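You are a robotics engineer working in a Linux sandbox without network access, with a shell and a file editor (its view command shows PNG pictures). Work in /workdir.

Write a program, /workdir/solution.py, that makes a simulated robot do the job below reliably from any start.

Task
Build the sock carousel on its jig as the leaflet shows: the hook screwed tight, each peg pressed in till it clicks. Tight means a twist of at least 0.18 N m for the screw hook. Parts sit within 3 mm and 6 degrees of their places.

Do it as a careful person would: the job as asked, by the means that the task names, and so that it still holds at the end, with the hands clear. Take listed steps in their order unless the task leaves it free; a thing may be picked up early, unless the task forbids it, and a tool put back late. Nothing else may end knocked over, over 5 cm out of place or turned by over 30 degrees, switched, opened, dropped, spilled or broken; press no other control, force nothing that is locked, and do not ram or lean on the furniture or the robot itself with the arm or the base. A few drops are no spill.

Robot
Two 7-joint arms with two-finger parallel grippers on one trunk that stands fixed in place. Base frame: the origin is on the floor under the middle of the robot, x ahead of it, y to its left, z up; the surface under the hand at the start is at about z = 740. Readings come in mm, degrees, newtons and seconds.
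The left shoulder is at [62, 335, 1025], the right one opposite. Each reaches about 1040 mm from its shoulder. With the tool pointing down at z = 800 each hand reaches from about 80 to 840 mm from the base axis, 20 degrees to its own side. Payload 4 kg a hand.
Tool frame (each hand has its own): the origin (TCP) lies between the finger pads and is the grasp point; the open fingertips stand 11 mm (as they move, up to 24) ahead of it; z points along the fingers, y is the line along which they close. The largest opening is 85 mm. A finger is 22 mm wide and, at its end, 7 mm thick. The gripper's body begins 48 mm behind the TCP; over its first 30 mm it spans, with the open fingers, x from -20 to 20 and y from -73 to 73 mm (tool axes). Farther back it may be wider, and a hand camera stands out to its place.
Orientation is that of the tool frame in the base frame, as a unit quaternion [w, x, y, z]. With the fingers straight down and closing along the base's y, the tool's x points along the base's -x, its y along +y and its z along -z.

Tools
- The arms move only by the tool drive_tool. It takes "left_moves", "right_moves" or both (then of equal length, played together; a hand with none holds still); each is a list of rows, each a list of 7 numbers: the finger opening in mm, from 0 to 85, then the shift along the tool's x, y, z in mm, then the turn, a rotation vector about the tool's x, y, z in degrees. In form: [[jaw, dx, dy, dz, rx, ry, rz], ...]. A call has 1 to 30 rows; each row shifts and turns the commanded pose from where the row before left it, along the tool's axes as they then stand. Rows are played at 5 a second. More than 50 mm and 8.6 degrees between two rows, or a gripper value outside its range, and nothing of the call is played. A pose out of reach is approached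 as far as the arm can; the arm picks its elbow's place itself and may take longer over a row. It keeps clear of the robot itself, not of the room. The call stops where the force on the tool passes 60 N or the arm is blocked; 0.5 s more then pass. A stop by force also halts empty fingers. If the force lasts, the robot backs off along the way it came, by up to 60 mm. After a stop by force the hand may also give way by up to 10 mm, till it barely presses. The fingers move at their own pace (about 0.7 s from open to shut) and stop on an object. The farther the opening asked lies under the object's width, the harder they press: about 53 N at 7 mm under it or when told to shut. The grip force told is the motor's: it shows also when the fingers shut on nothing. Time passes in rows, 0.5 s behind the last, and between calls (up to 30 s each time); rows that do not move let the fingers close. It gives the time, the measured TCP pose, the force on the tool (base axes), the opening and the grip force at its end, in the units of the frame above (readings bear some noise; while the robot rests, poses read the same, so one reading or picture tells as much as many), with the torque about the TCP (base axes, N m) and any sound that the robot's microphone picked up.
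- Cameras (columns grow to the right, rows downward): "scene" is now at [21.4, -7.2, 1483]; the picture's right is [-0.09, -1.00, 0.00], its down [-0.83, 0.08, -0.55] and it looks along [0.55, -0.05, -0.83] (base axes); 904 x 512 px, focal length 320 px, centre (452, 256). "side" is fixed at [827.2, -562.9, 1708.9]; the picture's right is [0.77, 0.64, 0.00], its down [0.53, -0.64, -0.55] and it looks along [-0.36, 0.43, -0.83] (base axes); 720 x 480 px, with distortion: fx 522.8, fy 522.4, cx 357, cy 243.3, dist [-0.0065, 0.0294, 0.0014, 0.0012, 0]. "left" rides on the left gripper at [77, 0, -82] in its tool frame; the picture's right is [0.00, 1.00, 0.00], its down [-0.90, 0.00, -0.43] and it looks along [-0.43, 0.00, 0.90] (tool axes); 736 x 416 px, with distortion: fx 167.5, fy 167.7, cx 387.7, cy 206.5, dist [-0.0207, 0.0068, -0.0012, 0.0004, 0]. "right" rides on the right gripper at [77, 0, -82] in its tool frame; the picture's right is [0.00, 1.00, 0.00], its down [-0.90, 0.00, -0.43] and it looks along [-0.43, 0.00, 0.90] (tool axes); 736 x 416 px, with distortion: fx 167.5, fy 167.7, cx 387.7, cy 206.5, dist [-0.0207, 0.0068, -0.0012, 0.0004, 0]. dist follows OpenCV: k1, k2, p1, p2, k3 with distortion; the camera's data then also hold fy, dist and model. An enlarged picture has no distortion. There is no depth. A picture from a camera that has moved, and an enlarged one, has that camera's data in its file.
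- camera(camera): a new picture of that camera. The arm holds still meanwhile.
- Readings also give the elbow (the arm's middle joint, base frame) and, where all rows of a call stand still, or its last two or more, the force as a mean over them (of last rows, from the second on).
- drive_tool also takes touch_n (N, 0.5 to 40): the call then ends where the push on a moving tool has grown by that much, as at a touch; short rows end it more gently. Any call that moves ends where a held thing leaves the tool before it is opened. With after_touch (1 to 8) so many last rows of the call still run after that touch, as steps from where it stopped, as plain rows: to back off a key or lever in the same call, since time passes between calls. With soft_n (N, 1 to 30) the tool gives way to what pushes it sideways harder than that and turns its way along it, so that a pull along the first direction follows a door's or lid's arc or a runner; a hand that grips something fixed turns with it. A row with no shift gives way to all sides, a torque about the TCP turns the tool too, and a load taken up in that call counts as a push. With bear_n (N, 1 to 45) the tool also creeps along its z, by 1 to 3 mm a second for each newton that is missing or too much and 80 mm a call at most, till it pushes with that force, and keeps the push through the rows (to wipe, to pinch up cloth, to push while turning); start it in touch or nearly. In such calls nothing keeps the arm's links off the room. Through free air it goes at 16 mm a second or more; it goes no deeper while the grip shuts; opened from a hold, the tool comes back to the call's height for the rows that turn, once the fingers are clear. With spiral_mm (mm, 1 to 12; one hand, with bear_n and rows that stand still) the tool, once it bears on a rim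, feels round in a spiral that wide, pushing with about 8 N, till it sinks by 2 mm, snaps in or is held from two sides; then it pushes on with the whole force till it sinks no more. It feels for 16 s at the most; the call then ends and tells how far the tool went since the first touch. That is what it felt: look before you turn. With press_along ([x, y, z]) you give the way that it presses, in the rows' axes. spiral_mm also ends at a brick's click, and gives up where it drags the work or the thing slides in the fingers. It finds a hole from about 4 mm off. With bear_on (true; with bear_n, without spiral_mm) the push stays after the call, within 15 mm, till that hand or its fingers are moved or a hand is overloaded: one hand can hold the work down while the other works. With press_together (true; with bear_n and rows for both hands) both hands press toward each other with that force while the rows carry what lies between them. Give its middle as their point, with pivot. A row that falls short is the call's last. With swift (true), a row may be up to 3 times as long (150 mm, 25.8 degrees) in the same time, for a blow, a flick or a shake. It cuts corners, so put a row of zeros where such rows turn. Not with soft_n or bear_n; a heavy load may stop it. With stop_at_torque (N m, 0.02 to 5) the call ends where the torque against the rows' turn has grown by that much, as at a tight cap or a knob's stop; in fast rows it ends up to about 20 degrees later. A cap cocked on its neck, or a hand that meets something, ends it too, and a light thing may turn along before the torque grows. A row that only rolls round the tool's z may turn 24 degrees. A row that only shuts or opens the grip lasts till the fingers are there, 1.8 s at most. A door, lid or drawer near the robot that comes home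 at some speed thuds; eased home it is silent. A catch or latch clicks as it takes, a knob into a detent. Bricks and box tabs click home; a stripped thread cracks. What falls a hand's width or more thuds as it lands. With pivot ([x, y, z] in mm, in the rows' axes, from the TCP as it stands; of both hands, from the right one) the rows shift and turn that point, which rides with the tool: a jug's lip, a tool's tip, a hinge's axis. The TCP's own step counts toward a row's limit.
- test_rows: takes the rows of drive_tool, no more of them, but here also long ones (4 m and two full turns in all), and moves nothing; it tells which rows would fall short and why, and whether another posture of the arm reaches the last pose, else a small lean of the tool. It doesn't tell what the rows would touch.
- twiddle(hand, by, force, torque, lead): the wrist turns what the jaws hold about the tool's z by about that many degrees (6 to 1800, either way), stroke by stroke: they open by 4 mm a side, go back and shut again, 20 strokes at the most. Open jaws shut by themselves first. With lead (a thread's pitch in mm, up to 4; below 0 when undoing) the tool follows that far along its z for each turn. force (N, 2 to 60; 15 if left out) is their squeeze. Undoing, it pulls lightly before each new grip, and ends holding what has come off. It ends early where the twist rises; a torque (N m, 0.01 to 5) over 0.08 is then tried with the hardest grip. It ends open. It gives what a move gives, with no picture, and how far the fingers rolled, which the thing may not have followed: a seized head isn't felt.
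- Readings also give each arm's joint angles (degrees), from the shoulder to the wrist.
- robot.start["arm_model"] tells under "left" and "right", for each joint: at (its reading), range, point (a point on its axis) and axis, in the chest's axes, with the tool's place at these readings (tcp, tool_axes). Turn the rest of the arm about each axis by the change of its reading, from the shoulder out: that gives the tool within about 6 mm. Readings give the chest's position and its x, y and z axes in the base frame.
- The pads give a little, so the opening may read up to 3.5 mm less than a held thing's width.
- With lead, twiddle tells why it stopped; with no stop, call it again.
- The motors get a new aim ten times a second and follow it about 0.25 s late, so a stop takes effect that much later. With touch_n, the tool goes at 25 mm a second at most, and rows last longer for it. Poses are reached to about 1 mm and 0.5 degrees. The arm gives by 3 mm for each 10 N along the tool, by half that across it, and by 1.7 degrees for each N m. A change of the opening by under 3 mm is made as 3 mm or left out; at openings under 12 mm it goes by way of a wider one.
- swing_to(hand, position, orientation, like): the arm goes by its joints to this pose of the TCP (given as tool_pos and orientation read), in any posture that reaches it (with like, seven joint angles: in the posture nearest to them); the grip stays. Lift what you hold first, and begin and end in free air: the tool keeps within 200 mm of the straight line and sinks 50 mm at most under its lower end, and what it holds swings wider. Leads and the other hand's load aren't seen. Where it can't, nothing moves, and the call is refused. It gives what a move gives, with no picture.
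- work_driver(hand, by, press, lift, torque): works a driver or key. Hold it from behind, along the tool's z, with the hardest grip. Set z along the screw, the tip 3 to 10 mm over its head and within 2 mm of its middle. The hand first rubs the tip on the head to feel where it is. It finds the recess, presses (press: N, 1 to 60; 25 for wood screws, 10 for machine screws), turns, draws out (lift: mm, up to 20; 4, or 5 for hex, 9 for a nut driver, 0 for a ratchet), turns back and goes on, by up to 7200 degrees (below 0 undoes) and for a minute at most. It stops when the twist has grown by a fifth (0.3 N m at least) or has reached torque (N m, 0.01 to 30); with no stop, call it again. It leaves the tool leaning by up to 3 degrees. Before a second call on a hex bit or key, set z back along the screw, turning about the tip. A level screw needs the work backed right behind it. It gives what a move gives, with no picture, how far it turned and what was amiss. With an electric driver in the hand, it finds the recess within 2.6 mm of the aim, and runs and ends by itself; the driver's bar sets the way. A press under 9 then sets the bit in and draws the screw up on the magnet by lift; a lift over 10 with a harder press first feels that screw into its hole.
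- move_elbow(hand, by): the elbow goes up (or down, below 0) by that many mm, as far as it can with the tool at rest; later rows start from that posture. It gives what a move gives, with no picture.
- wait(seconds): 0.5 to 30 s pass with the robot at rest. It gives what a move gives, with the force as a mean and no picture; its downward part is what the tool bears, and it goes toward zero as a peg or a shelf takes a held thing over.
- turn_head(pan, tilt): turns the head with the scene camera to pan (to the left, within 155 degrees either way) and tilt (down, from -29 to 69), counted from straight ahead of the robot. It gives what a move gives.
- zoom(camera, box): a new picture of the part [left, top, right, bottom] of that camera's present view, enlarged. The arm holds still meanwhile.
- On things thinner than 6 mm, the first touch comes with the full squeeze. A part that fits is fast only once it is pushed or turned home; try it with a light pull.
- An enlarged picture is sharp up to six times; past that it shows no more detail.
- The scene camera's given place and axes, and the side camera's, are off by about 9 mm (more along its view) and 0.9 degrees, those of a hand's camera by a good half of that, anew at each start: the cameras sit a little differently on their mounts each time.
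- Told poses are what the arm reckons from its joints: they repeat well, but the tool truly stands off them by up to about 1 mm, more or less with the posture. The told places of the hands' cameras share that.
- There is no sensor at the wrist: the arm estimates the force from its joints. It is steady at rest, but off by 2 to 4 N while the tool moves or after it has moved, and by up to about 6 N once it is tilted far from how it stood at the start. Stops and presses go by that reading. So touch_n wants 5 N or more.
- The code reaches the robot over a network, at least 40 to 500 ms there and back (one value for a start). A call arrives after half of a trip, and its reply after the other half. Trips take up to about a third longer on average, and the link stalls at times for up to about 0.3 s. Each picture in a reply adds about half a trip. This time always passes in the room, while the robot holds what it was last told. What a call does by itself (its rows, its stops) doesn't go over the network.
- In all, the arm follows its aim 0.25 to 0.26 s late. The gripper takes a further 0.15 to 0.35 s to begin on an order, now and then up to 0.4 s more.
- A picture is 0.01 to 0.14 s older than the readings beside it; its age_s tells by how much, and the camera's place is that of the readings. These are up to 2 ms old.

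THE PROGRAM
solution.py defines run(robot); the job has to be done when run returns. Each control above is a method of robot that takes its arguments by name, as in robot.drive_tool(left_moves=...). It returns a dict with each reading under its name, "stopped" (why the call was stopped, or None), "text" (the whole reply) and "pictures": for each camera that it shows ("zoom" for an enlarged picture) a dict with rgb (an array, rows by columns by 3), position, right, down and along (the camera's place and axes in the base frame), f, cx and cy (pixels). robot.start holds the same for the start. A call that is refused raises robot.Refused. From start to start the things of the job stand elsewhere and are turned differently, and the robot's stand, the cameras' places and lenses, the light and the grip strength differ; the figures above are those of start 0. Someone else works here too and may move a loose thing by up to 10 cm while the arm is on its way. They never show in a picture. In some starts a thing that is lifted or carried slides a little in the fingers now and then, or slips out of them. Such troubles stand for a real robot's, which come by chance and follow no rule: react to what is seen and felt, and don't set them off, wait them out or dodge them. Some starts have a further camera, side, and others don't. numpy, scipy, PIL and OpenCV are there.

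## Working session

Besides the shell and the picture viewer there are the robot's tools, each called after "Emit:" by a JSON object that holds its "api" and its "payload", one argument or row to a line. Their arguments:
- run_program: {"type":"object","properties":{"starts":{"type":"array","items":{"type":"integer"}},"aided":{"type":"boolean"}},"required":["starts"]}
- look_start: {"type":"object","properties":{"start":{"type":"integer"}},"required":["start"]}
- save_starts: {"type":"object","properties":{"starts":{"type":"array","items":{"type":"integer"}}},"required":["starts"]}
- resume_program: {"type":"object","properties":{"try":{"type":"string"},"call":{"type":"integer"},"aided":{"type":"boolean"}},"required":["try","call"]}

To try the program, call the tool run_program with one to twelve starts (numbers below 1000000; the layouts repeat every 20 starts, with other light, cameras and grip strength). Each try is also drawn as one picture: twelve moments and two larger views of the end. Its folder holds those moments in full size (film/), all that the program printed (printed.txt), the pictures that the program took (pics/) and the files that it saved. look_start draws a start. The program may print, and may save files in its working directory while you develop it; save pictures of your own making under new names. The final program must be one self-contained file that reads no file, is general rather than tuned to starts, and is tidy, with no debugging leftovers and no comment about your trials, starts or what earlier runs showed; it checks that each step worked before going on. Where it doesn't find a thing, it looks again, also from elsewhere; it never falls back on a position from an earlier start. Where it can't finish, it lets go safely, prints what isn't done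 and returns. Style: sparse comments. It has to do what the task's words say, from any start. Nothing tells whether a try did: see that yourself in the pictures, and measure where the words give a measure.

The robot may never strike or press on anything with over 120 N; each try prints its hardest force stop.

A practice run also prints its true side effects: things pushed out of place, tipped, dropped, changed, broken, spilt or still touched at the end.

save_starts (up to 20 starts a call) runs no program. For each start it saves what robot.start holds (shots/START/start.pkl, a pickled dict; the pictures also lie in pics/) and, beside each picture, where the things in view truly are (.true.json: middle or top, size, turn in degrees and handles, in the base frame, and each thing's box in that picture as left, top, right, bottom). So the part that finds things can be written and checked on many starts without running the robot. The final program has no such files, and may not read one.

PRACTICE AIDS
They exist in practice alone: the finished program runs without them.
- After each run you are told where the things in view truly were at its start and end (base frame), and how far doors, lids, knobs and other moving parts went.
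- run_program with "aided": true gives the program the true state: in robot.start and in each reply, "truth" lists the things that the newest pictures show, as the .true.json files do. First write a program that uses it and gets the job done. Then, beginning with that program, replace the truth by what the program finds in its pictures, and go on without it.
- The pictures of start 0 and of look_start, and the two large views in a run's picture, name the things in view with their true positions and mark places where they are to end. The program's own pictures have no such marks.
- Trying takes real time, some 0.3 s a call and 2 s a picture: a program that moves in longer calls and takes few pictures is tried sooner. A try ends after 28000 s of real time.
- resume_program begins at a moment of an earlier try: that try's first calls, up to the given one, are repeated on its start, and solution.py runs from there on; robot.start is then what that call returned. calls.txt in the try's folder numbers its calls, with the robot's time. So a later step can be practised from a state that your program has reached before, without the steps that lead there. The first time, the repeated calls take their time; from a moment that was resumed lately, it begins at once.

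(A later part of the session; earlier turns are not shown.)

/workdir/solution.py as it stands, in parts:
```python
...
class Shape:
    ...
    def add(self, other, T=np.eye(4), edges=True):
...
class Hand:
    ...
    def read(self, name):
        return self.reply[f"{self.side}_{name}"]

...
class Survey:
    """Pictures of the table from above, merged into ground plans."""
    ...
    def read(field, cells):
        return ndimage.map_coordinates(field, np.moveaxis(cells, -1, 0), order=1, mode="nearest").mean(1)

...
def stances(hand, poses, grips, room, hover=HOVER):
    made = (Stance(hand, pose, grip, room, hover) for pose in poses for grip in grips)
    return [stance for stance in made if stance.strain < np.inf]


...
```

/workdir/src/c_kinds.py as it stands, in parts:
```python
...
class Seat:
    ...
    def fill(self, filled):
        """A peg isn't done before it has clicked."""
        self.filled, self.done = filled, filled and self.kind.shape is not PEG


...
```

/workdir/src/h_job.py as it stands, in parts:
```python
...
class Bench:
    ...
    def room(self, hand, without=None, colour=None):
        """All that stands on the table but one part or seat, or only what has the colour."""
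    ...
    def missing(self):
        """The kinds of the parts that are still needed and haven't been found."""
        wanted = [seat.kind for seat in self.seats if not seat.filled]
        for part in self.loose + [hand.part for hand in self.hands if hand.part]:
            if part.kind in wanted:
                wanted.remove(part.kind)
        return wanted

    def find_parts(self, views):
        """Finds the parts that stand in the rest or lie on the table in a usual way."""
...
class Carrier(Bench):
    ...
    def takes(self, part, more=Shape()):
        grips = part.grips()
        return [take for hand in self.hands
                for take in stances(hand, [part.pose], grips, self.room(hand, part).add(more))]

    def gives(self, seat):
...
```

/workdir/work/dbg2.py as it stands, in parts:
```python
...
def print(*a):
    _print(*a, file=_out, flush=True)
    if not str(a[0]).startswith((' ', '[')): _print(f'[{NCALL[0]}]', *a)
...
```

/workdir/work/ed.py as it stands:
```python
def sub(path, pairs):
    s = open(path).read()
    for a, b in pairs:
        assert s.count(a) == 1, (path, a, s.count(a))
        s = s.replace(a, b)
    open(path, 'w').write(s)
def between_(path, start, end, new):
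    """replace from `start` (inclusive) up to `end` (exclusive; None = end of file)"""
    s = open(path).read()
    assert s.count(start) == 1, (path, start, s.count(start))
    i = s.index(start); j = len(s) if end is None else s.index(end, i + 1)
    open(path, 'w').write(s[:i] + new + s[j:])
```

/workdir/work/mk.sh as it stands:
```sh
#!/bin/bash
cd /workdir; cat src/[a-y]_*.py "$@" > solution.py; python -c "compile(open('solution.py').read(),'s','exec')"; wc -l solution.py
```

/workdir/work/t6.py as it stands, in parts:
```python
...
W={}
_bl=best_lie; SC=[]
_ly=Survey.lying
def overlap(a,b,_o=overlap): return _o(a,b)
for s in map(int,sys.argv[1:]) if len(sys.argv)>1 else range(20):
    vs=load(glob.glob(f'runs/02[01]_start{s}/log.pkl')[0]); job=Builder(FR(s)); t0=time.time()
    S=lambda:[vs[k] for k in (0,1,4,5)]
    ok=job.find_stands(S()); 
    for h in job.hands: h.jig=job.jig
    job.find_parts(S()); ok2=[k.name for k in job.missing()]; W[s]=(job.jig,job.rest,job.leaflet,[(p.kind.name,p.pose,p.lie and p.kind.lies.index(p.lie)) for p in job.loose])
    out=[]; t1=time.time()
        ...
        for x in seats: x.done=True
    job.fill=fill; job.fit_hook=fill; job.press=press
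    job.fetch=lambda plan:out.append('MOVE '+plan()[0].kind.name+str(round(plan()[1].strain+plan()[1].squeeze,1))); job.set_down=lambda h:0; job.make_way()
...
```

```bash
cd /workdir && wc -l src/* && python - <<'E'
exec(open('/workdir/work/ed.py').read())
sub('/workdir/src/h_job.py', [('''        return [take for hand in self.hands for take in stances(hand, [part.pose], grips, self.room(hand, part).add(more))]
''', '''        return [take for hand in self.hands
                for take in stances(hand, [part.pose], grips, self.room(hand, part).add(more))]
''')])
s=open('work/t6.py').read()
s=s.replace("S=lambda:Survey([vs[k] for k in (0,1,4,5)])","S=lambda:[vs[k] for k in (0,1,4,5)]").replace("ok2=job.find_parts(S());","job.find_parts(S()); ok2=[k.name for k in job.missing()];")
s=s.replace("W={}\n","""W={}
_bl=best_lie; SC=[]
_ly=Survey.lying
def overlap(a,b,_o=overlap): return _o(a,b)
""")
s=s.replace("job.fill=fill;","job.fill=fill; job.fit_hook=fill;")
open('work/t6.py','w').write(s)
E
cat > work/undef.py <<'E'
import ast,builtins,sys,symtable
src=open('/workdir/solution.py').read(); top=symtable.symtable(src,'s','exec')
G={s.get_name() for s in top.get_symbols() if s.is_assigned() or s.is_imported() or s.is_namespace()}|set(dir(builtins)); used=set()
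def walk(t):
    for s in t.get_symbols():
        if s.is_referenced() and (s.is_global() or t is top):
            used.add(s.get_name())
            if s.get_name() not in G: print('undefined',s.get_name(),'in',t.get_name())
        if t.get_type()=='function' and s.is_local() and not s.is_referenced() and not s.is_parameter() and s.get_name()!='_' and not any(c.lookup(s.get_name()).is_free() for c in t.get_children() if s.get_name() in c.get_identifiers()): print('unused local',s.get_name(),'in',t.get_name())
    for c in t.get_children(): walk(c)
walk(top); print('unused globals',G-set(dir(builtins))-used)
tree=ast.parse(src); attrs={n.attr for n in ast.walk(tree) if isinstance(n,ast.Attribute) and isinstance(n.ctx,ast.Load)}
print('unused methods',[f.name for c in tree.body if isinstance(c,ast.ClassDef) for f in c.body if isinstance(f,ast.FunctionDef) and f.name not in attrs and not f.name.startswith('__')])
print('long lines',[i+1 for i,l in enumerate(src.split('\n')) if len(l)>120])
E
work/mk.sh && python work/undef.py && timeout 560 python work/t6.py 0 2 7 12 17 18 19
```

```text
  231 src/a_geo.py
  186 src/b_parts.py
  137 src/c_kinds.py
  205 src/d_view.py
  186 src/e_hand.py
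  196 src/f_find.py
  141 src/g_plan.py
  705 src/h_job.py
    8 src/y_run.py
 1995 total
1996 solution.py
unused local back in add
unused local side in edges
unused local r in edges
unused local step in gripper_cloud
unused local x in overhead
unused local y in overhead
unused local now in open_seats
unused local last in open_seats
unused local grips in takes
unused local ends in plan_pick
unused local start in twist
unused globals {'run'}
unused methods []
long lines []
0 True [] 7s 4s hub:r0+0 arm:l0+0 arm:l0+0 arm:l0+0 arm:l0.3+0.3 cov:r0+0 hoo:r0>pass1.0@228,865 red:l0+0 red:r0+0 red:r0+0 red:r0+0 yel:l0.2+0 yel:r0+0 yel:r0+0 yel:r0+0
2 True [] 7s 3s hub:r0+0 arm:l0+0 arm:r0+0 arm:r0+0 arm:l0.2+0.2^9 cov:l0.2+0.2^9 hoo:r0>pass0.7@228,820 red:r0+0 red:l0.2+0.2^9 red:r0.6+0.2^9 red:r1.1+0 yel:r0+0 yel:r0+0 yel:r0+0 yel:r0.2+0.2^9
7 True [] 7s 4s hub:l0+0 arm:l0+0 arm:r0.3+0.2^9 arm:l0.1+0 arm:l0.4+0.4^9 cov:r0+0 hoo:l0>pass1.0@-228,865 red:r0+0 red:r0+0 red:l0+0 red:l0.2+0.2^9 yel:l0+0 yel:r0+0 yel:r0+0 yel:r1.0+0 P0.9
12 True [] 6s 4s hub:l0+0 arm:l0+0 arm:r0.6+0.3 arm:l0+0 arm:l1.7+0.2^9 cov:l0.6+0.2^9 hoo:l0>pass1.0@-228,865 red:l0+0 red:r0+0 red:l0+0 red:l0+0 yel:l0+0 yel:r0+0 yel:l0+0 yel:l0+0
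17 True [] 7s 3s hub:l0+0 arm:l0+0 arm:r0.3+0 arm:r0+0 arm:l1.6+0 cov:r0+0 hoo:l2.4>pass1.6@266,858 red:r0+0 red:r0+0 red:r0+0 red:r0.1+0 yel:r0+0 yel:r0+0 yel:r0+0 yel:r0+0.2
18 True [] 6s 5s MOVE cover3.2 hub:r0.2+0.3^9 arm:l0+0 arm:l0+0.2 arm:l0+0 arm:l0.9+0.2^9 cover:NONE hoo:r0.2>pass1.0@-73,871 red:l2.1+0.2^9 red:r0+0 red:l0.2+0.2^9 red:r0+0 red:l0+0 red:r0+0 yel:r0+0 yel:l0.2+0.2^9 yel:r0+0 yel:l0.7+0.7^17 yel:r0+0 yel:l0+0 yel:r0+0 P1.2
19 True [] 7s 3s hub:r0+0 arm:l0+0 arm:l0+0 arm:r0+0 arm:l0+0 cov:l0+0 hoo:r1.0>pass1.0@-266,862 red:r0+0 red:r0+0 red:r0+0 red:r0+0 yel:r0.2+0.2^9 yel:r0+0 yel:r0+0 yel:r0+0
```

```bash
cd /workdir && cp -r src bak/src_032 && work/mk.sh work/dbg2.py
```

```text
2118 solution.py
```

Emit:
{"api": "run_program", "payload": {
  "starts": [4,5,7,9,10,11,12,13,15,17,18,19],
  "aided": true
}}

```text
start 4: the program ran to its end; ended at 1069 s after 698 calls; force stops 0; side effects: none; picture: runs/032_start4/film.png
truly, at the start (base frame, mm): carousel hub middle [590.0, -112.0, 763.0], turned 114.0 degrees; carousel arm middle [493.0, 245.0, 746.0], turned -80.0 degrees; carousel arm middle [620.0, 342.0, 746.0], turned 63.0 degrees; carousel arm middle [579.0, 109.0, 746.0], turned -59.0 degrees; carousel arm middle [345.0, 233.0, 746.0], turned 63.0 degrees; hub cover middle [279.0, -395.0, 745.0], turned -83.0 degrees; red hanging peg middle [401.0, -182.0, 787.0], turned -102.0 degrees; yellow hanging peg middle [449.0, -243.0, 787.0], turned -102.0 degrees; red hanging peg middle [439.0, -292.0, 787.0], turned -102.0 degrees; yellow hanging peg middle [369.0, -328.0, 787.0], turned -102.0 degrees; red hanging peg middle [391.0, -231.0, 787.0], turned -102.0 degrees; yellow hanging peg middle [460.0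, -194.0, 787.0], turned -102.0 degrees; red hanging peg middle [380.0, -279.0, 787.0], turned -102.0 degrees; yellow hanging peg middle [428.0, -341.0, 787.0], turned -102.0 degrees; screw hook middle [528.0, -490.0, 751.0], turned 178.0 degrees; peg rest middle [415.0, -261.0, 775.0], turned -102.0 degrees
truly, at the end (base frame, mm): carousel hub middle [413.0, 0.0, 833.0], turned 135.0 degrees; carousel arm middle [473.0, 60.0, 828.0], turned 45.0 degrees; carousel arm middle [474.0, -60.0, 828.0], turned -44.0 degrees; carousel arm middle [352.0, -61.0, 828.0], turned -135.0 degrees; carousel arm middle [353.0, 60.0, 828.0], turned 135.0 degrees; hub cover middle [412.0, 0.0, 839.0], turned -160.0 degrees; red hanging peg middle [476.0, 63.0, 811.0], turned 45.0 degrees; yellow hanging peg middle [514.0, -100.0, 811.0], turned -46.0 degrees; red hanging peg middle [477.0, -63.0, 811.0], turned 137.0 degrees; yellow hanging peg middle [312.0, -101.0, 811.0], turned 45.0 degrees; red hanging peg middle [350.0, 63.0, 811.0], turned -46.0 degrees; yellow hanging peg middle [314.0, 100.0, 811.0], turned 135.0 degrees; red hanging peg middle [349.0, -64.0, 811.0], turned -136.0 degrees; yellow hanging peg middle [513.0, 100.0, 811.0], turned 45.0 degrees; screw hook middle [412.0, -1.0, 885.0], turned -131.0 degrees; peg rest middle [415.0, -261.0, 775.0], turned -102.0 degrees
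[688] The carousel is built.
[698] real 1290s robot 1068.5 calls 698 views 119

start 5: the program crashed; ended at 157 s after 118 calls; force stops 0; side effects: none; picture: runs/032_start5/film.png
truly, at the start (base frame, mm): carousel hub middle [258.0, -79.0, 763.0], turned 175.0 degrees; carousel arm middle [280.0, 426.0, 746.0], turned -29.0 degrees; carousel arm middle [422.0, 306.0, 746.0], turned -4.0 degrees; carousel arm middle [393.0, 434.0, 746.0], turned 88.0 degrees; carousel arm middle [539.0, 433.0, 746.0], turned -87.0 degrees; hub cover middle [624.0, -229.0, 745.0], turned 156.0 degrees; red hanging peg middle [344.0, -113.0, 787.0], turned -76.0 degrees; yellow hanging peg middle [415.0, -147.0, 787.0], turned -76.0 degrees; red hanging peg middle [426.0, -196.0, 787.0], turned -76.0 degrees; yellow hanging peg middle [380.0, -259.0, 787.0], turned -76.0 degrees; red hanging peg middle [356.0, -162.0, 787.0], turned -76.0 degrees; yellow hanging peg middle [403.0, -99.0, 787.0], turned -76.0 degrees; red hanging peg middle [368.0, -210.0, 787.0], turned -76.0 degrees; yellow hanging peg middle [438.0, -244.0, 787.0], turned -76.0 degrees; screw hook middle [552.0, -108.0, 751.0], turned 128.0 degrees; peg rest middle [391.0, -179.0, 775.0], turned -76.0 degrees
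truly, at the end (base frame, mm): carousel hub middle [246.0, -80.0, 763.0], turned 166.0 degrees; carousel arm middle [280.0, 426.0, 746.0], turned -29.0 degrees; carousel arm middle [422.0, 306.0, 746.0], turned -4.0 degrees; carousel arm middle [393.0, 434.0, 746.0], turned 88.0 degrees; carousel arm middle [539.0, 433.0, 746.0], turned -87.0 degrees; hub cover middle [624.0, -229.0, 745.0], turned 156.0 degrees; red hanging peg middle [344.0, -113.0, 787.0], turned -76.0 degrees; yellow hanging peg middle [415.0, -147.0, 787.0], turned -76.0 degrees; red hanging peg middle [426.0, -196.0, 787.0], turned -76.0 degrees; yellow hanging peg middle [380.0, -259.0, 787.0], turned -76.0 degrees; red hanging peg middle [356.0, -162.0, 787.0], turned -76.0 degrees; yellow hanging peg middle [403.0, -99.0, 787.0], turned -76.0 degrees; red hanging peg middle [368.0, -210.0, 787.0], turned -76.0 degrees; yellow hanging peg middle [438.0, -244.0, 787.0], turned -76.0 degrees; screw hook middle [552.0, -108.0, 751.0], turned 128.0 degrees; peg rest middle [391.0, -179.0, 775.0], turned -76.0 degrees
[75] Trying again: the hub isn't in the left hand.
[118] real 151s robot 157.1 calls 118 views 32
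Traceback (most recent call last):
  File "solution.py", line 2117, in run
    try: _run(Spy(robot))
         ~~~~^^^^^^^^^^^^
  File "solution.py", line 1992, in run
    job.build()
    ~~~~~~~~~^^
  File "solution.py", line 1966, in build
    self.survey()
    ~~~~~~~~~~~^^
  File "solution.py", line 2056, in g
    r = f(self, *a, **k)
  File "solution.py", line 1418, in survey
    views += self.review()
             ~~~~~~~~~~~^^
  File "solution.py", line 2057, in g
    if after: after(self, r, *a)
              ~~~~~^^^^^^^^^^^^^
  File "solution.py", line 2061, in <lambda>
    traced(Bench, 'review', lambda j, r: print('   ', ''.join('.fD'[s.filled + s.done] for s in j.seats)))
                                                      ~~~~~~~^^^^^^^^^^^^^^^^^^^^^^^^^^^^^^^^^^^^^^^^^^^
  File "solution.py", line 2061, in <genexpr>
    traced(Bench, 'review', lambda j, r: print('   ', ''.join('.fD'[s.filled + s.done] for s in j.seats)))
                                                              ~~~~~^^^^^^^^^^^^^^^^^^^
TypeError: string indices must be integers, not 'numpy.bool'

start 7: the program ran to its end; ended at 1074 s after 670 calls; force stops 0; side effects: none; picture: runs/032_start7/film.png
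truly, at the start (base frame, mm): carousel hub middle [554.0, -89.0, 763.0], turned -72.0 degrees; carousel arm middle [290.0, 349.0, 746.0], turned 93.0 degrees; carousel arm middle [367.0, 482.0, 746.0], turned 111.0 degrees; carousel arm middle [443.0, 328.0, 746.0], turned 100.0 degrees; carousel arm middle [565.0, 215.0, 746.0], turned -77.0 degrees; hub cover middle [531.0, -217.0, 745.0], turned 103.0 degrees; red hanging peg middle [362.0, -176.0, 787.0], turned -95.0 degrees; yellow hanging peg middle [418.0, -230.0, 787.0], turned -95.0 degrees; red hanging peg middle [413.0, -280.0, 787.0], turned -95.0 degrees; yellow hanging peg middle [349.0, -325.0, 787.0], turned -95.0 degrees; red hanging peg middle [358.0, -225.0, 787.0], turned -95.0 degrees; yellow hanging peg middle [422.0, -181.0, 787.0], turned -95.0 degrees; red hanging peg middle [354.0, -275.0, 787.0], turned -95.0 degrees; yellow hanging peg middle [409.0, -330.0, 787.0], turned -95.0 degrees; screw hook middle [211.0, -164.0, 751.0], turned 152.0 degrees; peg rest middle [386.0, -253.0, 775.0], turned -95.0 degrees
truly, at the end (base frame, mm): carousel hub middle [363.0, 100.0, 833.0], turned 42.0 degrees; carousel arm middle [302.0, 161.0, 828.0], turned 135.0 degrees; carousel arm middle [302.0, 40.0, 828.0], turned -134.0 degrees; carousel arm middle [424.0, 39.0, 828.0], turned -44.0 degrees; carousel arm middle [425.0, 161.0, 828.0], turned 45.0 degrees; hub cover middle [363.0, 99.0, 839.0], turned -140.0 degrees; red hanging peg middle [427.0, 36.0, 811.0], turned -45.0 degrees; yellow hanging peg middle [464.0, 0.0, 811.0], turned 133.0 degrees; red hanging peg middle [299.0, 164.0, 811.0], turned 134.0 degrees; yellow hanging peg middle [263.0, 0.0, 811.0], turned -135.0 degrees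; red hanging peg middle [427.0, 163.0, 811.0], turned 44.0 degrees; yellow hanging peg middle [464.0, 200.0, 811.0], turned 45.0 degrees; red hanging peg middle [300.0, 37.0, 811.0], turned -135.0 degrees; yellow hanging peg middle [262.0, 201.0, 811.0], turned 135.0 degrees; screw hook middle [363.0, 101.0, 885.0], turned 99.0 degrees; peg rest middle [386.0, -253.0, 775.0], turned -95.0 degrees
[660] The carousel is built.
[670] real 1253s robot 1073.7 calls 670 views 123

start 9: the program ran to its end; ended at 926 s after 664 calls; force stops 0; side effects: none; picture: runs/032_start9/film.png
truly, at the start (base frame, mm): carousel hub middle [413.0, -471.0, 763.0], turned -44.0 degrees; carousel arm middle [422.0, 275.0, 746.0], turned -103.0 degrees; carousel arm middle [504.0, 423.0, 746.0], turned 111.0 degrees; carousel arm middle [342.0, 331.0, 746.0], turned 102.0 degrees; carousel arm middle [626.0, 271.0, 746.0], turned 70.0 degrees; hub cover middle [663.0, -71.0, 745.0], turned -139.0 degrees; red hanging peg middle [349.0, -148.0, 787.0], turned -75.0 degrees; yellow hanging peg middle [419.0, -181.0, 787.0], turned -75.0 degrees; red hanging peg middle [432.0, -230.0, 787.0], turned -75.0 degrees; yellow hanging peg middle [386.0, -293.0, 787.0], turned -75.0 degrees; red hanging peg middle [361.0, -197.0, 787.0], turned -75.0 degrees; yellow hanging peg middle [407.0, -133.0, 787.0], turned -75.0 degrees; red hanging peg middle [374.0, -245.0, 787.0], turned -75.0 degrees; yellow hanging peg middle [445.0, -278.0, 787.0], turned -75.0 degrees; screw hook middle [578.0, -208.0, 751.0], turned 57.0 degrees; peg rest middle [397.0, -213.0, 775.0], turned -75.0 degrees
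truly, at the end (base frame, mm): carousel hub middle [463.0, 50.0, 833.0], turned 43.0 degrees; carousel arm middle [525.0, -11.0, 828.0], turned -44.0 degrees; carousel arm middle [524.0, 110.0, 828.0], turned 45.0 degrees; carousel arm middle [403.0, 111.0, 828.0], turned 135.0 degrees; carousel arm middle [402.0, -11.0, 828.0], turned -134.0 degrees; hub cover middle [462.0, 49.0, 839.0], turned -66.0 degrees; red hanging peg middle [527.0, -14.0, 811.0], turned -43.0 degrees; yellow hanging peg middle [564.0, 150.0, 811.0], turned 47.0 degrees; red hanging peg middle [400.0, 114.0, 811.0], turned -44.0 degrees; yellow hanging peg middle [363.0, -51.0, 811.0], turned 45.0 degrees; red hanging peg middle [527.0, 113.0, 811.0], turned -135.0 degrees; yellow hanging peg middle [565.0, -50.0, 811.0], turned -43.0 degrees; red hanging peg middle [400.0, -14.0, 811.0], turned 46.0 degrees; yellow hanging peg middle [364.0, 151.0, 811.0], turned 135.0 degrees; screw hook middle [462.0, 50.0, 885.0], turned -177.0 degrees; peg rest middle [397.0, -213.0, 775.0], turned -75.0 degrees
[654] The carousel is built.
[664] real 1117s robot 925.5 calls 664 views 119

start 10: the program ran to its end; ended at 989 s after 689 calls; force stops 0; side effects: none; picture: runs/032_start10/film.png
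truly, at the start (base frame, mm): carousel hub middle [504.0, -286.0, 763.0], turned 96.0 degrees; carousel arm middle [256.0, 386.0, 746.0], turned -144.0 degrees; carousel arm middle [472.0, 373.0, 746.0], turned -84.0 degrees; carousel arm middle [387.0, 323.0, 746.0], turned -69.0 degrees; carousel arm middle [559.0, 276.0, 746.0], turned -86.0 degrees; hub cover middle [545.0, 28.0, 745.0], turned -174.0 degrees; red hanging peg middle [297.0, -147.0, 787.0], turned -93.0 degrees; yellow hanging peg middle [355.0, -200.0, 787.0], turned -93.0 degrees; red hanging peg middle [352.0, -250.0, 787.0], turned -93.0 degrees; yellow hanging peg middle [290.0, -297.0, 787.0], turned -93.0 degrees; red hanging peg middle [295.0, -197.0, 787.0], turned -93.0 degrees; yellow hanging peg middle [357.0, -150.0, 787.0], turned -93.0 degrees; red hanging peg middle [292.0, -247.0, 787.0], turned -93.0 degrees; yellow hanging peg middle [349.0, -300.0, 787.0], turned -93.0 degrees; screw hook middle [517.0, -107.0, 751.0], turned -11.0 degrees; carousel leaflet middle [708.0, 183.0, 873.0], turned -94.0 degrees
truly, at the end (base frame, mm): carousel hub middle [363.0, 100.0, 833.0], turned -135.0 degrees; carousel arm middle [303.0, 161.0, 828.0], turned 135.0 degrees; carousel arm middle [302.0, 39.0, 828.0], turned -136.0 degrees; carousel arm middle [425.0, 39.0, 828.0], turned -45.0 degrees; carousel arm middle [424.0, 160.0, 828.0], turned 45.0 degrees; hub cover middle [363.0, 99.0, 839.0], turned 153.0 degrees; red hanging peg middle [300.0, 163.0, 811.0], turned -43.0 degrees; yellow hanging peg middle [464.0, 0.0, 811.0], turned -44.0 degrees; red hanging peg middle [299.0, 37.0, 811.0], turned 44.0 degrees; yellow hanging peg middle [464.0, 200.0, 811.0], turned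 44.0 degrees; red hanging peg middle [427.0, 36.0, 811.0], turned -44.0 degrees; yellow hanging peg middle [263.0, 200.0, 811.0], turned -43.0 degrees; red hanging peg middle [427.0, 163.0, 811.0], turned 46.0 degrees; yellow hanging peg middle [262.0, 0.0, 811.0], turned -135.0 degrees; screw hook middle [362.0, 100.0, 885.0], turned 154.0 degrees; peg rest middle [323.0, -224.0, 775.0], turned -93.0 degrees
[118] Trying again: the right hand can't get there that way.
[123] Trying again: the right hand can't get there that way.
[679] The carousel is built.
[689] real 1138s robot 989.4 calls 689 views 121

start 11: the program crashed; ended at 214 s after 139 calls; force stops 0; side effects: none; picture: runs/032_start11/film.png
truly, at the start (base frame, mm): carousel hub middle [693.0, -17.0, 763.0], turned 108.0 degrees; carousel arm middle [558.0, 374.0, 746.0], turned 54.0 degrees; carousel arm middle [380.0, 366.0, 746.0], turned 56.0 degrees; carousel arm middle [703.0, 269.0, 746.0], turned 102.0 degrees; carousel arm middle [565.0, 150.0, 746.0], turned -11.0 degrees; hub cover middle [562.0, -502.0, 745.0], turned 9.0 degrees; red hanging peg middle [498.0, -178.0, 787.0], turned -91.0 degrees; yellow hanging peg middle [557.0, -229.0, 787.0], turned -91.0 degrees; red hanging peg middle [556.0, -279.0, 787.0], turned -91.0 degrees; yellow hanging peg middle [495.0, -328.0, 787.0], turned -91.0 degrees; red hanging peg middle [497.0, -228.0, 787.0], turned -91.0 degrees; yellow hanging peg middle [558.0, -179.0, 787.0], turned -91.0 degrees; red hanging peg middle [496.0, -278.0, 787.0], turned -91.0 degrees; yellow hanging peg middle [555.0, -329.0, 787.0], turned -91.0 degrees; screw hook middle [429.0, -496.0, 751.0], turned -39.0 degrees; peg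 rest middle [527.0, -253.0, 775.0], turned -91.0 degrees
truly, at the end (base frame, mm): carousel hub middle [463.0, 0.0, 833.0], turned 45.0 degrees; carousel arm middle [558.0, 374.0, 746.0], turned 54.0 degrees; carousel arm middle [387.0, 361.0, 750.0], turned 65.0 degrees; carousel arm middle [703.0, 269.0, 746.0], turned 102.0 degrees; carousel arm middle [565.0, 150.0, 746.0], turned -11.0 degrees; hub cover middle [562.0, -502.0, 745.0], turned 9.0 degrees; red hanging peg middle [498.0, -178.0, 787.0], turned -91.0 degrees; yellow hanging peg middle [557.0, -229.0, 787.0], turned -91.0 degrees; red hanging peg middle [556.0, -279.0, 787.0], turned -91.0 degrees; yellow hanging peg middle [495.0, -328.0, 787.0], turned -91.0 degrees; red hanging peg middle [497.0, -228.0, 787.0], turned -91.0 degrees; yellow hanging peg middle [558.0, -179.0, 787.0], turned -91.0 degrees; red hanging peg middle [496.0, -278.0, 787.0], turned -91.0 degrees; yellow hanging peg middle [555.0, -329.0, 787.0], turned -91.0 degrees; screw hook middle [429.0, -496.0, 751.0], turned -39.0 degrees; peg rest middle [527.0, -253.0, 775.0], turned -91.0 degrees
[96] Trying again: the arm isn't in the left hand.
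[139] real 187s robot 213.7 calls 139 views 37
Traceback (most recent call last):
  File "solution.py", line 2117, in run
    try: _run(Spy(robot))
         ~~~~^^^^^^^^^^^^
  File "solution.py", line 1992, in run
    job.build()
    ~~~~~~~~~^^
  File "solution.py", line 1966, in build
    self.survey()
    ~~~~~~~~~~~^^
  File "solution.py", line 2056, in g
    r = f(self, *a, **k)
  File "solution.py", line 1418, in survey
    views += self.review()
             ~~~~~~~~~~~^^
  File "solution.py", line 2057, in g
    if after: after(self, r, *a)
              ~~~~~^^^^^^^^^^^^^
  File "solution.py", line 2061, in <lambda>
    traced(Bench, 'review', lambda j, r: print('   ', ''.join('.fD'[s.filled + s.done] for s in j.seats)))
                                                      ~~~~~~~^^^^^^^^^^^^^^^^^^^^^^^^^^^^^^^^^^^^^^^^^^^
  File "solution.py", line 2061, in <genexpr>
    traced(Bench, 'review', lambda j, r: print('   ', ''.join('.fD'[s.filled + s.done] for s in j.seats)))
                                                              ~~~~~^^^^^^^^^^^^^^^^^^^
TypeError: string indices must be integers, not 'numpy.bool'

start 12: the program crashed; ended at 1204 s after 823 calls; force stops 0; side effects: none; picture: runs/032_start12/film.png
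truly, at the start (base frame, mm): carousel hub middle [586.0, 169.0, 763.0], turned -162.0 degrees; carousel arm middle [314.0, 302.0, 746.0], turned -3.0 degrees; carousel arm middle [448.0, 415.0, 746.0], turned 56.0 degrees; carousel arm middle [290.0, 462.0, 746.0], turned 85.0 degrees; carousel arm middle [438.0, 517.0, 746.0], turned 1.0 degrees; hub cover middle [316.0, -355.0, 745.0], turned 146.0 degrees; red hanging peg middle [343.0, -79.0, 787.0], turned -97.0 degrees; yellow hanging peg middle [397.0, -136.0, 787.0], turned -97.0 degrees; red hanging peg middle [391.0, -186.0, 787.0], turned -97.0 degrees; yellow hanging peg middle [325.0, -228.0, 787.0], turned -97.0 degrees; red hanging peg middle [337.0, -129.0, 787.0], turned -97.0 degrees; yellow hanging peg middle [403.0, -86.0, 787.0], turned -97.0 degrees; red hanging peg middle [331.0, -178.0, 787.0], turned -97.0 degrees; yellow hanging peg middle [384.0, -235.0, 787.0], turned -97.0 degrees; screw hook middle [507.0, -58.0, 751.0], turned -139.0 degrees; peg rest middle [364.0, -157.0, 775.0], turned -97.0 degrees
truly, at the end (base frame, mm): carousel hub middle [413.0, 150.0, 833.0], turned -138.0 degrees; carousel arm middle [353.0, 212.0, 828.0], turned 135.0 degrees; carousel arm middle [474.0, 89.0, 828.0], turned -44.0 degrees; carousel arm middle [475.0, 210.0, 828.0], turned 45.0 degrees; carousel arm middle [352.0, 90.0, 828.0], turned -135.0 degrees; hub cover middle [414.0, 150.0, 839.0], turned 139.0 degrees; red hanging peg middle [349.0, 87.0, 811.0], turned -133.0 degrees; yellow hanging peg middle [313.0, 251.0, 812.0], turned 135.0 degrees; red hanging peg middle [350.0, 215.0, 811.0], turned -42.0 degrees; yellow hanging peg middle [325.0, -228.0, 787.0], turned -97.0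 degrees; red hanging peg middle [477.0, 86.0, 811.0], turned -43.0 degrees; yellow hanging peg middle [514.0, 250.0, 812.0], turned 43.0 degrees; red hanging peg middle [477.0, 213.0, 811.0], turned 43.0 degrees; yellow hanging peg middle [514.0, 50.0, 812.0], turned 137.0 degrees; screw hook middle [413.0, 151.0, 885.0], turned 82.0 degrees; peg rest middle [364.0, -157.0, 775.0], turned -97.0 degrees
[779] Trying again: the yellow peg doesn't seem to sit in its place.
[823] real 1441s robot 1203.6 calls 823 views 173
Traceback (most recent call last):
  File "solution.py", line 2117, in run
    try: _run(Spy(robot))
         ~~~~^^^^^^^^^^^^
  File "solution.py", line 1992, in run
    job.build()
    ~~~~~~~~~^^
  File "solution.py", line 1966, in build
    self.survey()
    ~~~~~~~~~~~^^
  File "solution.py", line 2056, in g
    r = f(self, *a, **k)
  File "solution.py", line 1418, in survey
    views += self.review()
             ~~~~~~~~~~~^^
  File "solution.py", line 2057, in g
    if after: after(self, r, *a)
              ~~~~~^^^^^^^^^^^^^
  File "solution.py", line 2061, in <lambda>
    traced(Bench, 'review', lambda j, r: print('   ', ''.join('.fD'[s.filled + s.done] for s in j.seats)))
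                                                      ~~~~~~~^^^^^^^^^^^^^^^^^^^^^^^^^^^^^^^^^^^^^^^^^^^
  File "solution.py", line 2061, in <genexpr>
    traced(Bench, 'review', lambda j, r: print('   ', ''.join('.fD'[s.filled + s.done] for s in j.seats)))
                                                              ~~~~~^^^^^^^^^^^^^^^^^^^
TypeError: string indices must be integers, not 'numpy.bool'

start 13: the program ran to its end; ended at 896 s after 601 calls; force stops 0; side effects: none; picture: runs/032_start13/film.png
truly, at the start (base frame, mm): carousel hub middle [671.0, 13.0, 763.0], turned -69.0 degrees; carousel arm middle [366.0, 294.0, 746.0], turned 73.0 degrees; carousel arm middle [515.0, 267.0, 746.0], turned -83.0 degrees; carousel arm middle [661.0, 314.0, 746.0], turned 105.0 degrees; carousel arm middle [585.0, 122.0, 746.0], turned 18.0 degrees; hub cover middle [699.0, -416.0, 745.0], turned -82.0 degrees; red hanging peg middle [403.0, -280.0, 787.0], turned -94.0 degrees; yellow hanging peg middle [459.0, -334.0, 787.0], turned -94.0 degrees; red hanging peg middle [455.0, -384.0, 787.0], turned -94.0 degrees; yellow hanging peg middle [392.0, -429.0, 787.0], turned -94.0 degrees; red hanging peg middle [399.0, -330.0, 787.0], turned -94.0 degrees; yellow hanging peg middle [463.0, -284.0, 787.0], turned -94.0 degrees; red hanging peg middle [396.0, -379.0, 787.0], turned -94.0 degrees; yellow hanging peg middle [452.0, -434.0, 787.0], turned -94.0 degrees; screw hook middle [555.0, -436.0, 751.0], turned -112.0 degrees; peg rest middle [427.0, -357.0, 775.0], turned -94.0 degrees
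truly, at the end (base frame, mm): carousel hub middle [463.0, -50.0, 833.0], turned -45.0 degrees; carousel arm middle [403.0, 11.0, 828.0], turned 135.0 degrees; carousel arm middle [524.0, 10.0, 828.0], turned 45.0 degrees; carousel arm middle [524.0, -111.0, 828.0], turned -44.0 degrees; carousel arm middle [402.0, -111.0, 828.0], turned -135.0 degrees; hub cover middle [463.0, -50.0, 839.0], turned -116.0 degrees; red hanging peg middle [399.0, -114.0, 811.0], turned 47.0 degrees; yellow hanging peg middle [364.0, 51.0, 811.0], turned 135.0 degrees; red hanging peg middle [527.0, 13.0, 811.0], turned 45.0 degrees; yellow hanging peg middle [564.0, -150.0, 811.0], turned -45.0 degrees; red hanging peg middle [400.0, 14.0, 811.0], turned -43.0 degrees; yellow hanging peg middle [362.0, -151.0, 811.0], turned 45.0 degrees; red hanging peg middle [527.0, -114.0, 811.0], turned -42.0 degrees; yellow hanging peg middle [563.0, 50.0, 811.0], turned 45.0 degrees; screw hook middle [463.0, -51.0, 885.0], turned -119.0 degrees; peg rest middle [427.0, -357.0, 775.0], turned -94.0 degrees
[591] The carousel is built.
[601] real 961s robot 896.1 calls 601 views 119

start 15: the program ran to its end; ended at 1111 s after 617 calls; force stops 0; side effects: none; picture: runs/032_start15/film.png
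truly, at the start (base frame, mm): carousel hub middle [618.0, -70.0, 763.0], turned -109.0 degrees; carousel arm middle [480.0, 273.0, 746.0], turned -99.0 degrees; carousel arm middle [388.0, 304.0, 746.0], turned -71.0 degrees; carousel arm middle [310.0, 385.0, 746.0], turned -95.0 degrees; carousel arm middle [595.0, 227.0, 746.0], turned 148.0 degrees; hub cover middle [428.0, -527.0, 745.0], turned -140.0 degrees; red hanging peg middle [470.0, -204.0, 787.0], turned -107.0 degrees; yellow hanging peg middle [513.0, -270.0, 787.0], turned -107.0 degrees; red hanging peg middle [499.0, -317.0, 787.0], turned -107.0 degrees; yellow hanging peg middle [427.0, -348.0, 787.0], turned -107.0 degrees; red hanging peg middle [456.0, -252.0, 787.0], turned -107.0 degrees; yellow hanging peg middle [528.0, -222.0, 787.0], turned -107.0 degrees; red hanging peg middle [441.0, -300.0, 787.0], turned -107.0 degrees; yellow hanging peg middle [484.0, -365.0, 787.0], turned -107.0 degrees; screw hook middle [313.0, -305.0, 751.0], turned -136.0 degrees; peg rest middle [477.0, -285.0, 775.0], turned -107.0 degrees
truly, at the end (base frame, mm): carousel hub middle [413.0, 0.0, 833.0], turned 45.0 degrees; carousel arm middle [474.0, -60.0, 828.0], turned -45.0 degrees; carousel arm middle [474.0, 61.0, 828.0], turned 44.0 degrees; carousel arm middle [352.0, 61.0, 828.0], turned 134.0 degrees; carousel arm middle [352.0, -60.0, 828.0], turned -135.0 degrees; hub cover middle [412.0, -1.0, 839.0], turned -11.0 degrees; red hanging peg middle [349.0, -63.0, 811.0], turned -136.0 degrees; yellow hanging peg middle [313.0, 101.0, 811.0], turned -45.0 degrees; red hanging peg middle [477.0, 64.0, 811.0], turned 44.0 degrees; yellow hanging peg middle [514.0, -100.0, 811.0], turned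 135.0 degrees; red hanging peg middle [349.0, 64.0, 811.0], turned -46.0 degrees; yellow hanging peg middle [312.0, -100.0, 811.0], turned -135.0 degrees; red hanging peg middle [477.0, -63.0, 811.0], turned 135.0 degrees; yellow hanging peg middle [514.0, 100.0, 811.0], turned 45.0 degrees; screw hook middle [412.0, 1.0, 885.0], turned 124.0 degrees; peg rest middle [477.0, -285.0, 775.0], turned -107.0 degrees
[607] The carousel is built.
[617] real 1241s robot 1110.8 calls 617 views 121

start 17: the program crashed; ended at 197 s after 134 calls; force stops 0; side effects: none; picture: runs/032_start17/film.png
truly, at the start (base frame, mm): carousel hub middle [545.0, -52.0, 763.0], turned -144.0 degrees; carousel arm middle [332.0, 411.0, 746.0], turned 108.0 degrees; carousel arm middle [554.0, 105.0, 746.0], turned 139.0 degrees; carousel arm middle [362.0, 283.0, 746.0], turned 15.0 degrees; carousel arm middle [276.0, 192.0, 746.0], turned -155.0 degrees; hub cover middle [539.0, -169.0, 745.0], turned -75.0 degrees; red hanging peg middle [379.0, -299.0, 787.0], turned -61.0 degrees; yellow hanging peg middle [456.0, -313.0, 787.0], turned -61.0 degrees; red hanging peg middle [480.0, -357.0, 787.0], turned -61.0 degrees; yellow hanging peg middle [452.0, -430.0, 787.0], turned -61.0 degrees; red hanging peg middle [403.0, -343.0, 787.0], turned -61.0 degrees; yellow hanging peg middle [431.0, -270.0, 787.0], turned -61.0 degrees; red hanging peg middle [428.0, -386.0, 787.0], turned -61.0 degrees; yellow hanging peg middle [505.0, -400.0, 787.0], turned -61.0 degrees; screw hook middle [303.0, -149.0, 751.0], turned 72.0 degrees; peg rest middle [442.0, -350.0, 775.0], turned -61.0 degrees
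truly, at the end (base frame, mm): carousel hub middle [363.0, 0.0, 833.0], turned -135.0 degrees; carousel arm middle [332.0, 411.0, 746.0], turned 108.0 degrees; carousel arm middle [592.0, 62.0, 746.0], turned 139.0 degrees; carousel arm middle [362.0, 283.0, 746.0], turned 15.0 degrees; carousel arm middle [276.0, 192.0, 746.0], turned -155.0 degrees; hub cover middle [539.0, -169.0, 745.0], turned -75.0 degrees; red hanging peg middle [379.0, -299.0, 787.0], turned -61.0 degrees; yellow hanging peg middle [456.0, -313.0, 787.0], turned -61.0 degrees; red hanging peg middle [480.0, -357.0, 787.0], turned -61.0 degrees; yellow hanging peg middle [452.0, -430.0, 787.0], turned -61.0 degrees; red hanging peg middle [403.0, -343.0, 787.0], turned -61.0 degrees; yellow hanging peg middle [431.0, -270.0, 787.0], turned -61.0 degrees; red hanging peg middle [428.0, -386.0, 787.0], turned -61.0 degrees; yellow hanging peg middle [505.0, -400.0, 787.0], turned -61.0 degrees; screw hook middle [303.0, -149.0, 751.0], turned 72.0 degrees; peg rest middle [442.0, -350.0, 775.0], turned -61.0 degrees
[93] Trying again: the arm isn't where it was.
[134] real 164s robot 196.4 calls 134 views 37
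Traceback (most recent call last):
  File "solution.py", line 2117, in run
    try: _run(Spy(robot))
         ~~~~^^^^^^^^^^^^
  File "solution.py", line 1992, in run
    job.build()
    ~~~~~~~~~^^
  File "solution.py", line 1966, in build
    self.survey()
    ~~~~~~~~~~~^^
  File "solution.py", line 2056, in g
    r = f(self, *a, **k)
  File "solution.py", line 1418, in survey
    views += self.review()
             ~~~~~~~~~~~^^
  File "solution.py", line 2057, in g
    if after: after(self, r, *a)
              ~~~~~^^^^^^^^^^^^^
  File "solution.py", line 2061, in <lambda>
    traced(Bench, 'review', lambda j, r: print('   ', ''.join('.fD'[s.filled + s.done] for s in j.seats)))
                                                      ~~~~~~~^^^^^^^^^^^^^^^^^^^^^^^^^^^^^^^^^^^^^^^^^^^
  File "solution.py", line 2061, in <genexpr>
    traced(Bench, 'review', lambda j, r: print('   ', ''.join('.fD'[s.filled + s.done] for s in j.seats)))
                                                              ~~~~~^^^^^^^^^^^^^^^^^^^
TypeError: string indices must be integers, not 'numpy.bool'

start 18: the program crashed; ended at 177 s after 109 calls; force stops 0; side effects: none; picture: runs/032_start18/film.png
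truly, at the start (base frame, mm): carousel hub middle [503.0, -330.0, 763.0], turned -110.0 degrees; carousel arm middle [527.0, 431.0, 746.0], turned 72.0 degrees; carousel arm middle [651.0, 370.0, 746.0], turned 94.0 degrees; carousel arm middle [455.0, 384.0, 746.0], turned 94.0 degrees; carousel arm middle [769.0, 315.0, 746.0], turned -105.0 degrees; hub cover middle [804.0, 27.0, 745.0], turned -165.0 degrees; red hanging peg middle [586.0, -174.0, 787.0], turned -90.0 degrees; yellow hanging peg middle [646.0, -224.0, 787.0], turned -90.0 degrees; red hanging peg middle [646.0, -274.0, 787.0], turned -90.0 degrees; yellow hanging peg middle [586.0, -324.0, 787.0], turned -90.0 degrees; red hanging peg middle [586.0, -224.0, 787.0], turned -90.0 degrees; yellow hanging peg middle [646.0, -174.0, 787.0], turned -90.0 degrees; red hanging peg middle [586.0, -274.0, 787.0], turned -90.0 degrees; yellow hanging peg middle [646.0, -324.0, 787.0], turned -90.0 degrees; screw hook middle [774.0, -162.0, 751.0], turned 66.0 degrees; peg rest middle [616.0, -249.0, 775.0], turned -90.0 degrees
truly, at the end (base frame, mm): carousel hub middle [503.0, -330.0, 763.0], turned -110.0 degrees; carousel arm middle [527.0, 431.0, 746.0], turned 72.0 degrees; carousel arm middle [651.0, 370.0, 746.0], turned 94.0 degrees; carousel arm middle [455.0, 384.0, 746.0], turned 94.0 degrees; carousel arm middle [769.0, 315.0, 746.0], turned -105.0 degrees; hub cover middle [776.0, 120.0, 745.0], turned -165.0 degrees; red hanging peg middle [586.0, -174.0, 787.0], turned -90.0 degrees; yellow hanging peg middle [646.0, -224.0, 787.0], turned -90.0 degrees; red hanging peg middle [646.0, -274.0, 787.0], turned -90.0 degrees; yellow hanging peg middle [586.0, -324.0, 787.0], turned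 -90.0 degrees; red hanging peg middle [586.0, -224.0, 787.0], turned -90.0 degrees; yellow hanging peg middle [646.0, -174.0, 787.0], turned -90.0 degrees; red hanging peg middle [586.0, -274.0, 787.0], turned -90.0 degrees; yellow hanging peg middle [646.0, -324.0, 787.0], turned -90.0 degrees; screw hook middle [774.0, -162.0, 751.0], turned 66.0 degrees; peg rest middle [616.0, -249.0, 775.0], turned -90.0 degrees
[67] Trying again: the cover isn't where it was.
[109] real 148s robot 176.5 calls 109 views 30
Traceback (most recent call last):
  File "solution.py", line 2117, in run
    try: _run(Spy(robot))
         ~~~~^^^^^^^^^^^^
  File "solution.py", line 1992, in run
    job.build()
    ~~~~~~~~~^^
  File "solution.py", line 1966, in build
    self.survey()
    ~~~~~~~~~~~^^
  File "solution.py", line 2056, in g
    r = f(self, *a, **k)
  File "solution.py", line 1418, in survey
    views += self.review()
             ~~~~~~~~~~~^^
  File "solution.py", line 2057, in g
    if after: after(self, r, *a)
              ~~~~~^^^^^^^^^^^^^
  File "solution.py", line 2061, in <lambda>
    traced(Bench, 'review', lambda j, r: print('   ', ''.join('.fD'[s.filled + s.done] for s in j.seats)))
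                                                      ~~~~~~~^^^^^^^^^^^^^^^^^^^^^^^^^^^^^^^^^^^^^^^^^^^
  File "solution.py", line 2061, in <genexpr>
    traced(Bench, 'review', lambda j, r: print('   ', ''.join('.fD'[s.filled + s.done] for s in j.seats)))
                                                              ~~~~~^^^^^^^^^^^^^^^^^^^
TypeError: string indices must be integers, not 'numpy.bool'

start 19: the program crashed; ended at 266 s after 205 calls; force stops 0; side effects: none; picture: runs/032_start19/film.png
truly, at the start (base frame, mm): carousel hub middle [621.0, -234.0, 763.0], turned 16.0 degrees; carousel arm middle [484.0, 346.0, 746.0], turned -99.0 degrees; carousel arm middle [611.0, 376.0, 746.0], turned 4.0 degrees; carousel arm middle [620.0, -19.0, 746.0], turned 79.0 degrees; carousel arm middle [665.0, 233.0, 746.0], turned -177.0 degrees; hub cover middle [357.0, -180.0, 745.0], turned -92.0 degrees; red hanging peg middle [437.0, -291.0, 787.0], turned -76.0 degrees; yellow hanging peg middle [507.0, -325.0, 787.0], turned -76.0 degrees; red hanging peg middle [519.0, -374.0, 787.0], turned -76.0 degrees; yellow hanging peg middle [473.0, -437.0, 787.0], turned -76.0 degrees; red hanging peg middle [449.0, -340.0, 787.0], turned -76.0 degrees; yellow hanging peg middle [495.0, -277.0, 787.0], turned -76.0 degrees; red hanging peg middle [461.0, -388.0, 787.0], turned -76.0 degrees; yellow hanging peg middle [531.0, -423.0, 787.0], turned -76.0 degrees; screw hook middle [572.0, -143.0, 751.0], turned 77.0 degrees; peg rest middle [484.0, -357.0, 775.0], turned -76.0 degrees
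truly, at the end (base frame, mm): carousel hub middle [463.0, 0.0, 833.0], turned 45.0 degrees; carousel arm middle [481.0, 345.0, 746.0], turned -100.0 degrees; carousel arm middle [523.0, -60.0, 828.0], turned -45.0 degrees; carousel arm middle [524.0, 61.0, 828.0], turned 45.0 degrees; carousel arm middle [402.0, 61.0, 828.0], turned 135.0 degrees; hub cover middle [357.0, -180.0, 745.0], turned -92.0 degrees; red hanging peg middle [437.0, -291.0, 787.0], turned -76.0 degrees; yellow hanging peg middle [507.0, -325.0, 787.0], turned -76.0 degrees; red hanging peg middle [519.0, -374.0, 787.0], turned -76.0 degrees; yellow hanging peg middle [473.0, -437.0, 787.0], turned -76.0 degrees; red hanging peg middle [449.0, -340.0, 787.0], turned -76.0 degrees; yellow hanging peg middle [495.0, -277.0, 787.0], turned -76.0 degrees; red hanging peg middle [461.0, -388.0, 787.0], turned -76.0 degrees; yellow hanging peg middle [531.0, -423.0, 787.0], turned -76.0 degrees; screw hook middle [572.0, -143.0, 751.0], turned 77.0 degrees; peg rest middle [484.0, -357.0, 775.0], turned -76.0 degrees
[162] Trying again: the arm isn't in the left hand.
[205] real 241s robot 265.8 calls 205 views 56
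Traceback (most recent call last):
  File "solution.py", line 2117, in run
    try: _run(Spy(robot))
         ~~~~^^^^^^^^^^^^
  File "solution.py", line 1992, in run
    job.build()
    ~~~~~~~~~^^
  File "solution.py", line 1966, in build
    self.survey()
    ~~~~~~~~~~~^^
  File "solution.py", line 2056, in g
    r = f(self, *a, **k)
  File "solution.py", line 1418, in survey
    views += self.review()
             ~~~~~~~~~~~^^
  File "solution.py", line 2057, in g
    if after: after(self, r, *a)
              ~~~~~^^^^^^^^^^^^^
  File "solution.py", line 2061, in <lambda>
    traced(Bench, 'review', lambda j, r: print('   ', ''.join('.fD'[s.filled + s.done] for s in j.seats)))
                                                      ~~~~~~~^^^^^^^^^^^^^^^^^^^^^^^^^^^^^^^^^^^^^^^^^^^
  File "solution.py", line 2061, in <genexpr>
    traced(Bench, 'review', lambda j, r: print('   ', ''.join('.fD'[s.filled + s.done] for s in j.seats)))
                                                              ~~~~~^^^^^^^^^^^^^^^^^^^
TypeError: string indices must be integers, not 'numpy.bool'
```

```bash
cd /workdir && sed -i 's/        self.filled, self.done = filled, filled and self.kind.shape is not PEG/        self.filled, self.done = bool(filled), bool(filled) and self.kind.shape is not PEG/' src/c_kinds.py && for s in 5 11 19; do echo == $s; grep -v '^    v' runs/032_start$s/trace.txt | grep -B4 -A1 'Trying' | cut -c1-220; done; echo; grep -h 'TRUTH\|swing' runs/032*/trace.txt | cut -c1-200; echo; grep -B3 Trying runs/032_start10/trace.txt | cut -c1-330
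```

```text
== 5
    pick left hub [259.3 -78.3 762.8] gap 58.0 lean 0 posture [461.  34.  15.]
[73] t103.5 insert left hub#0 
      TRUTH [75] left carousel hub in hand [-0.58 -0.09 -0.6 ] -> [  4.01  71.87 109.55] at [246.0, -80.0, 763.0] tilt 0 gap 20.4
      [75] t105.8 left [285.7 -20.6 872.9] F[-1.1, -1.0, -0.6] gap 20 heard None  stopped in row 4 (left hand): the held thing left the tool; the commanded pose is now the measured one
Trying again: the hub isn't in the left hand.
[81] t118.2 survey 
== 11
    miss [ 0.38  0.17 -0.33] F [-0.7 -0.1  4.5] posture [495.  39. -48.]
[86] t136.1 grasp 
    pick left arm [377.  363.3 769. ] gap 20.0 lean 9 posture [353.  27.  42.]
      [96] t154.5 left [376.2 362.8 822.3] F[-1.4, -2.2, 0.8] gap 0 heard None  stopped in row 4 (left hand): the held thing left the tool; the commanded pose is now the measured one
Trying again: the arm isn't in the left hand.
[102] t166.1 survey 
== 19
    pick left arm [485.2 352.8 766.9] gap 20.0 lean 0 posture [426.  29.  79.]
[160] t214.0 insert left arm#3 
      TRUTH [162] left carousel arm in hand [-7.1  -0.32 27.28] -> [-8.46 -3.55 90.77] at [481.0, 345.0, 746.0] tilt 0 gap 0.0
      [162] t215.8 left [485.5 352.6 836.8] F[-1.3, -0.8, -0.3] gap 0 heard None  stopped in row 1 (left hand): the held thing left the tool; the commanded pose is now the measured one
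Trying again: the arm isn't in the left hand.
[168] t225.2 survey 

      TRUTH [235] right screw hook in hand [ 0.57  0.78 25.95] -> [ 0.16 -1.22 26.91] at [363.0, 99.0, 911.0] tilt 1 gap 6.5
      TRUTH [773] right yellow hanging peg in hand [-0.86  1.21 52.6 ] -> [ 0.13 -0.78 52.6 ] at [514.0, 51.0, 874.0] tilt 0 gap 14.0
  swing right [124.2, -16.6, 140.2, 96.1, 11.1, 71.4, -16.4] -> [-28.8, 14.5, -8.3, 94.9, 2.0, 70.8, -10.0] None
      TRUTH [162] left carousel arm in hand [-7.1  -0.32 27.28] -> [-8.46 -3.55 90.77] at [481.0, 345.0, 746.0] tilt 0 gap 0.0
  swing right [120.6, -17.4, 134.7, 96.5, 13.2, 71.5, -19.0] -> [-28.2, 14.5, -7.8, 94.8, 2.3, 71.0, -10.1] None
      TRUTH [215] right screw hook in hand [33.5  -1.36 16.05] -> [33.18 -3.47 17.33] at [399.0, 260.0, 848.0] tilt 49 gap 26.8
      TRUTH [560] right yellow hanging peg in hand [-0.81  1.68 51.2 ] -> [-1.21 -1.02 50.4 ] at [514.0, 102.0, 886.0] tilt 0 gap 14.1
      TRUTH [75] left carousel hub in hand [-0.58 -0.09 -0.6 ] -> [  4.01  71.87 109.55] at [246.0, -80.0, 763.0] tilt 0 gap 20.4
      TRUTH [164] left carousel arm in hand [-9.57  0.23 22.15] -> [-6.97 -0.07 22.18] at [402.0, -10.0, 854.0] tilt 1 gap 20.0
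      TRUTH [359] left red hanging peg in hand [ 1.8  -0.98 48.8 ] -> [ 0.4   0.71 49.5 ] at [525.0, 115.0, 887.0] tilt 1 gap 14.0
      TRUTH [513] left yellow hanging peg in hand [ 0.35 -1.44 50.4 ] -> [ 1.29 -0.36 52.3 ] at [563.0, 153.0, 885.0] tilt 0 gap 14.0

    v29 inspect [ 0.03 -0.61  1.04] rv[ 0.07  0.25 -0.24] 0.91 x 0.95
[115] t163.7 grasp 
      TEST right hand would fall short: row 22 (row 22: the arm would meet the other arm; short by 23.0 mm and 2.0 degrees; another posture of the arm reaches the last pose)
Trying again: the right hand can't get there that way.
[122] t175.6 grasp 
      TEST right hand would fall short: row 16 (row 16: the arm would meet the other arm; short by 20.0 mm and 5.0 degrees; another posture of the arm reaches the last pose)
Trying again: the right hand can't get there that way.
```

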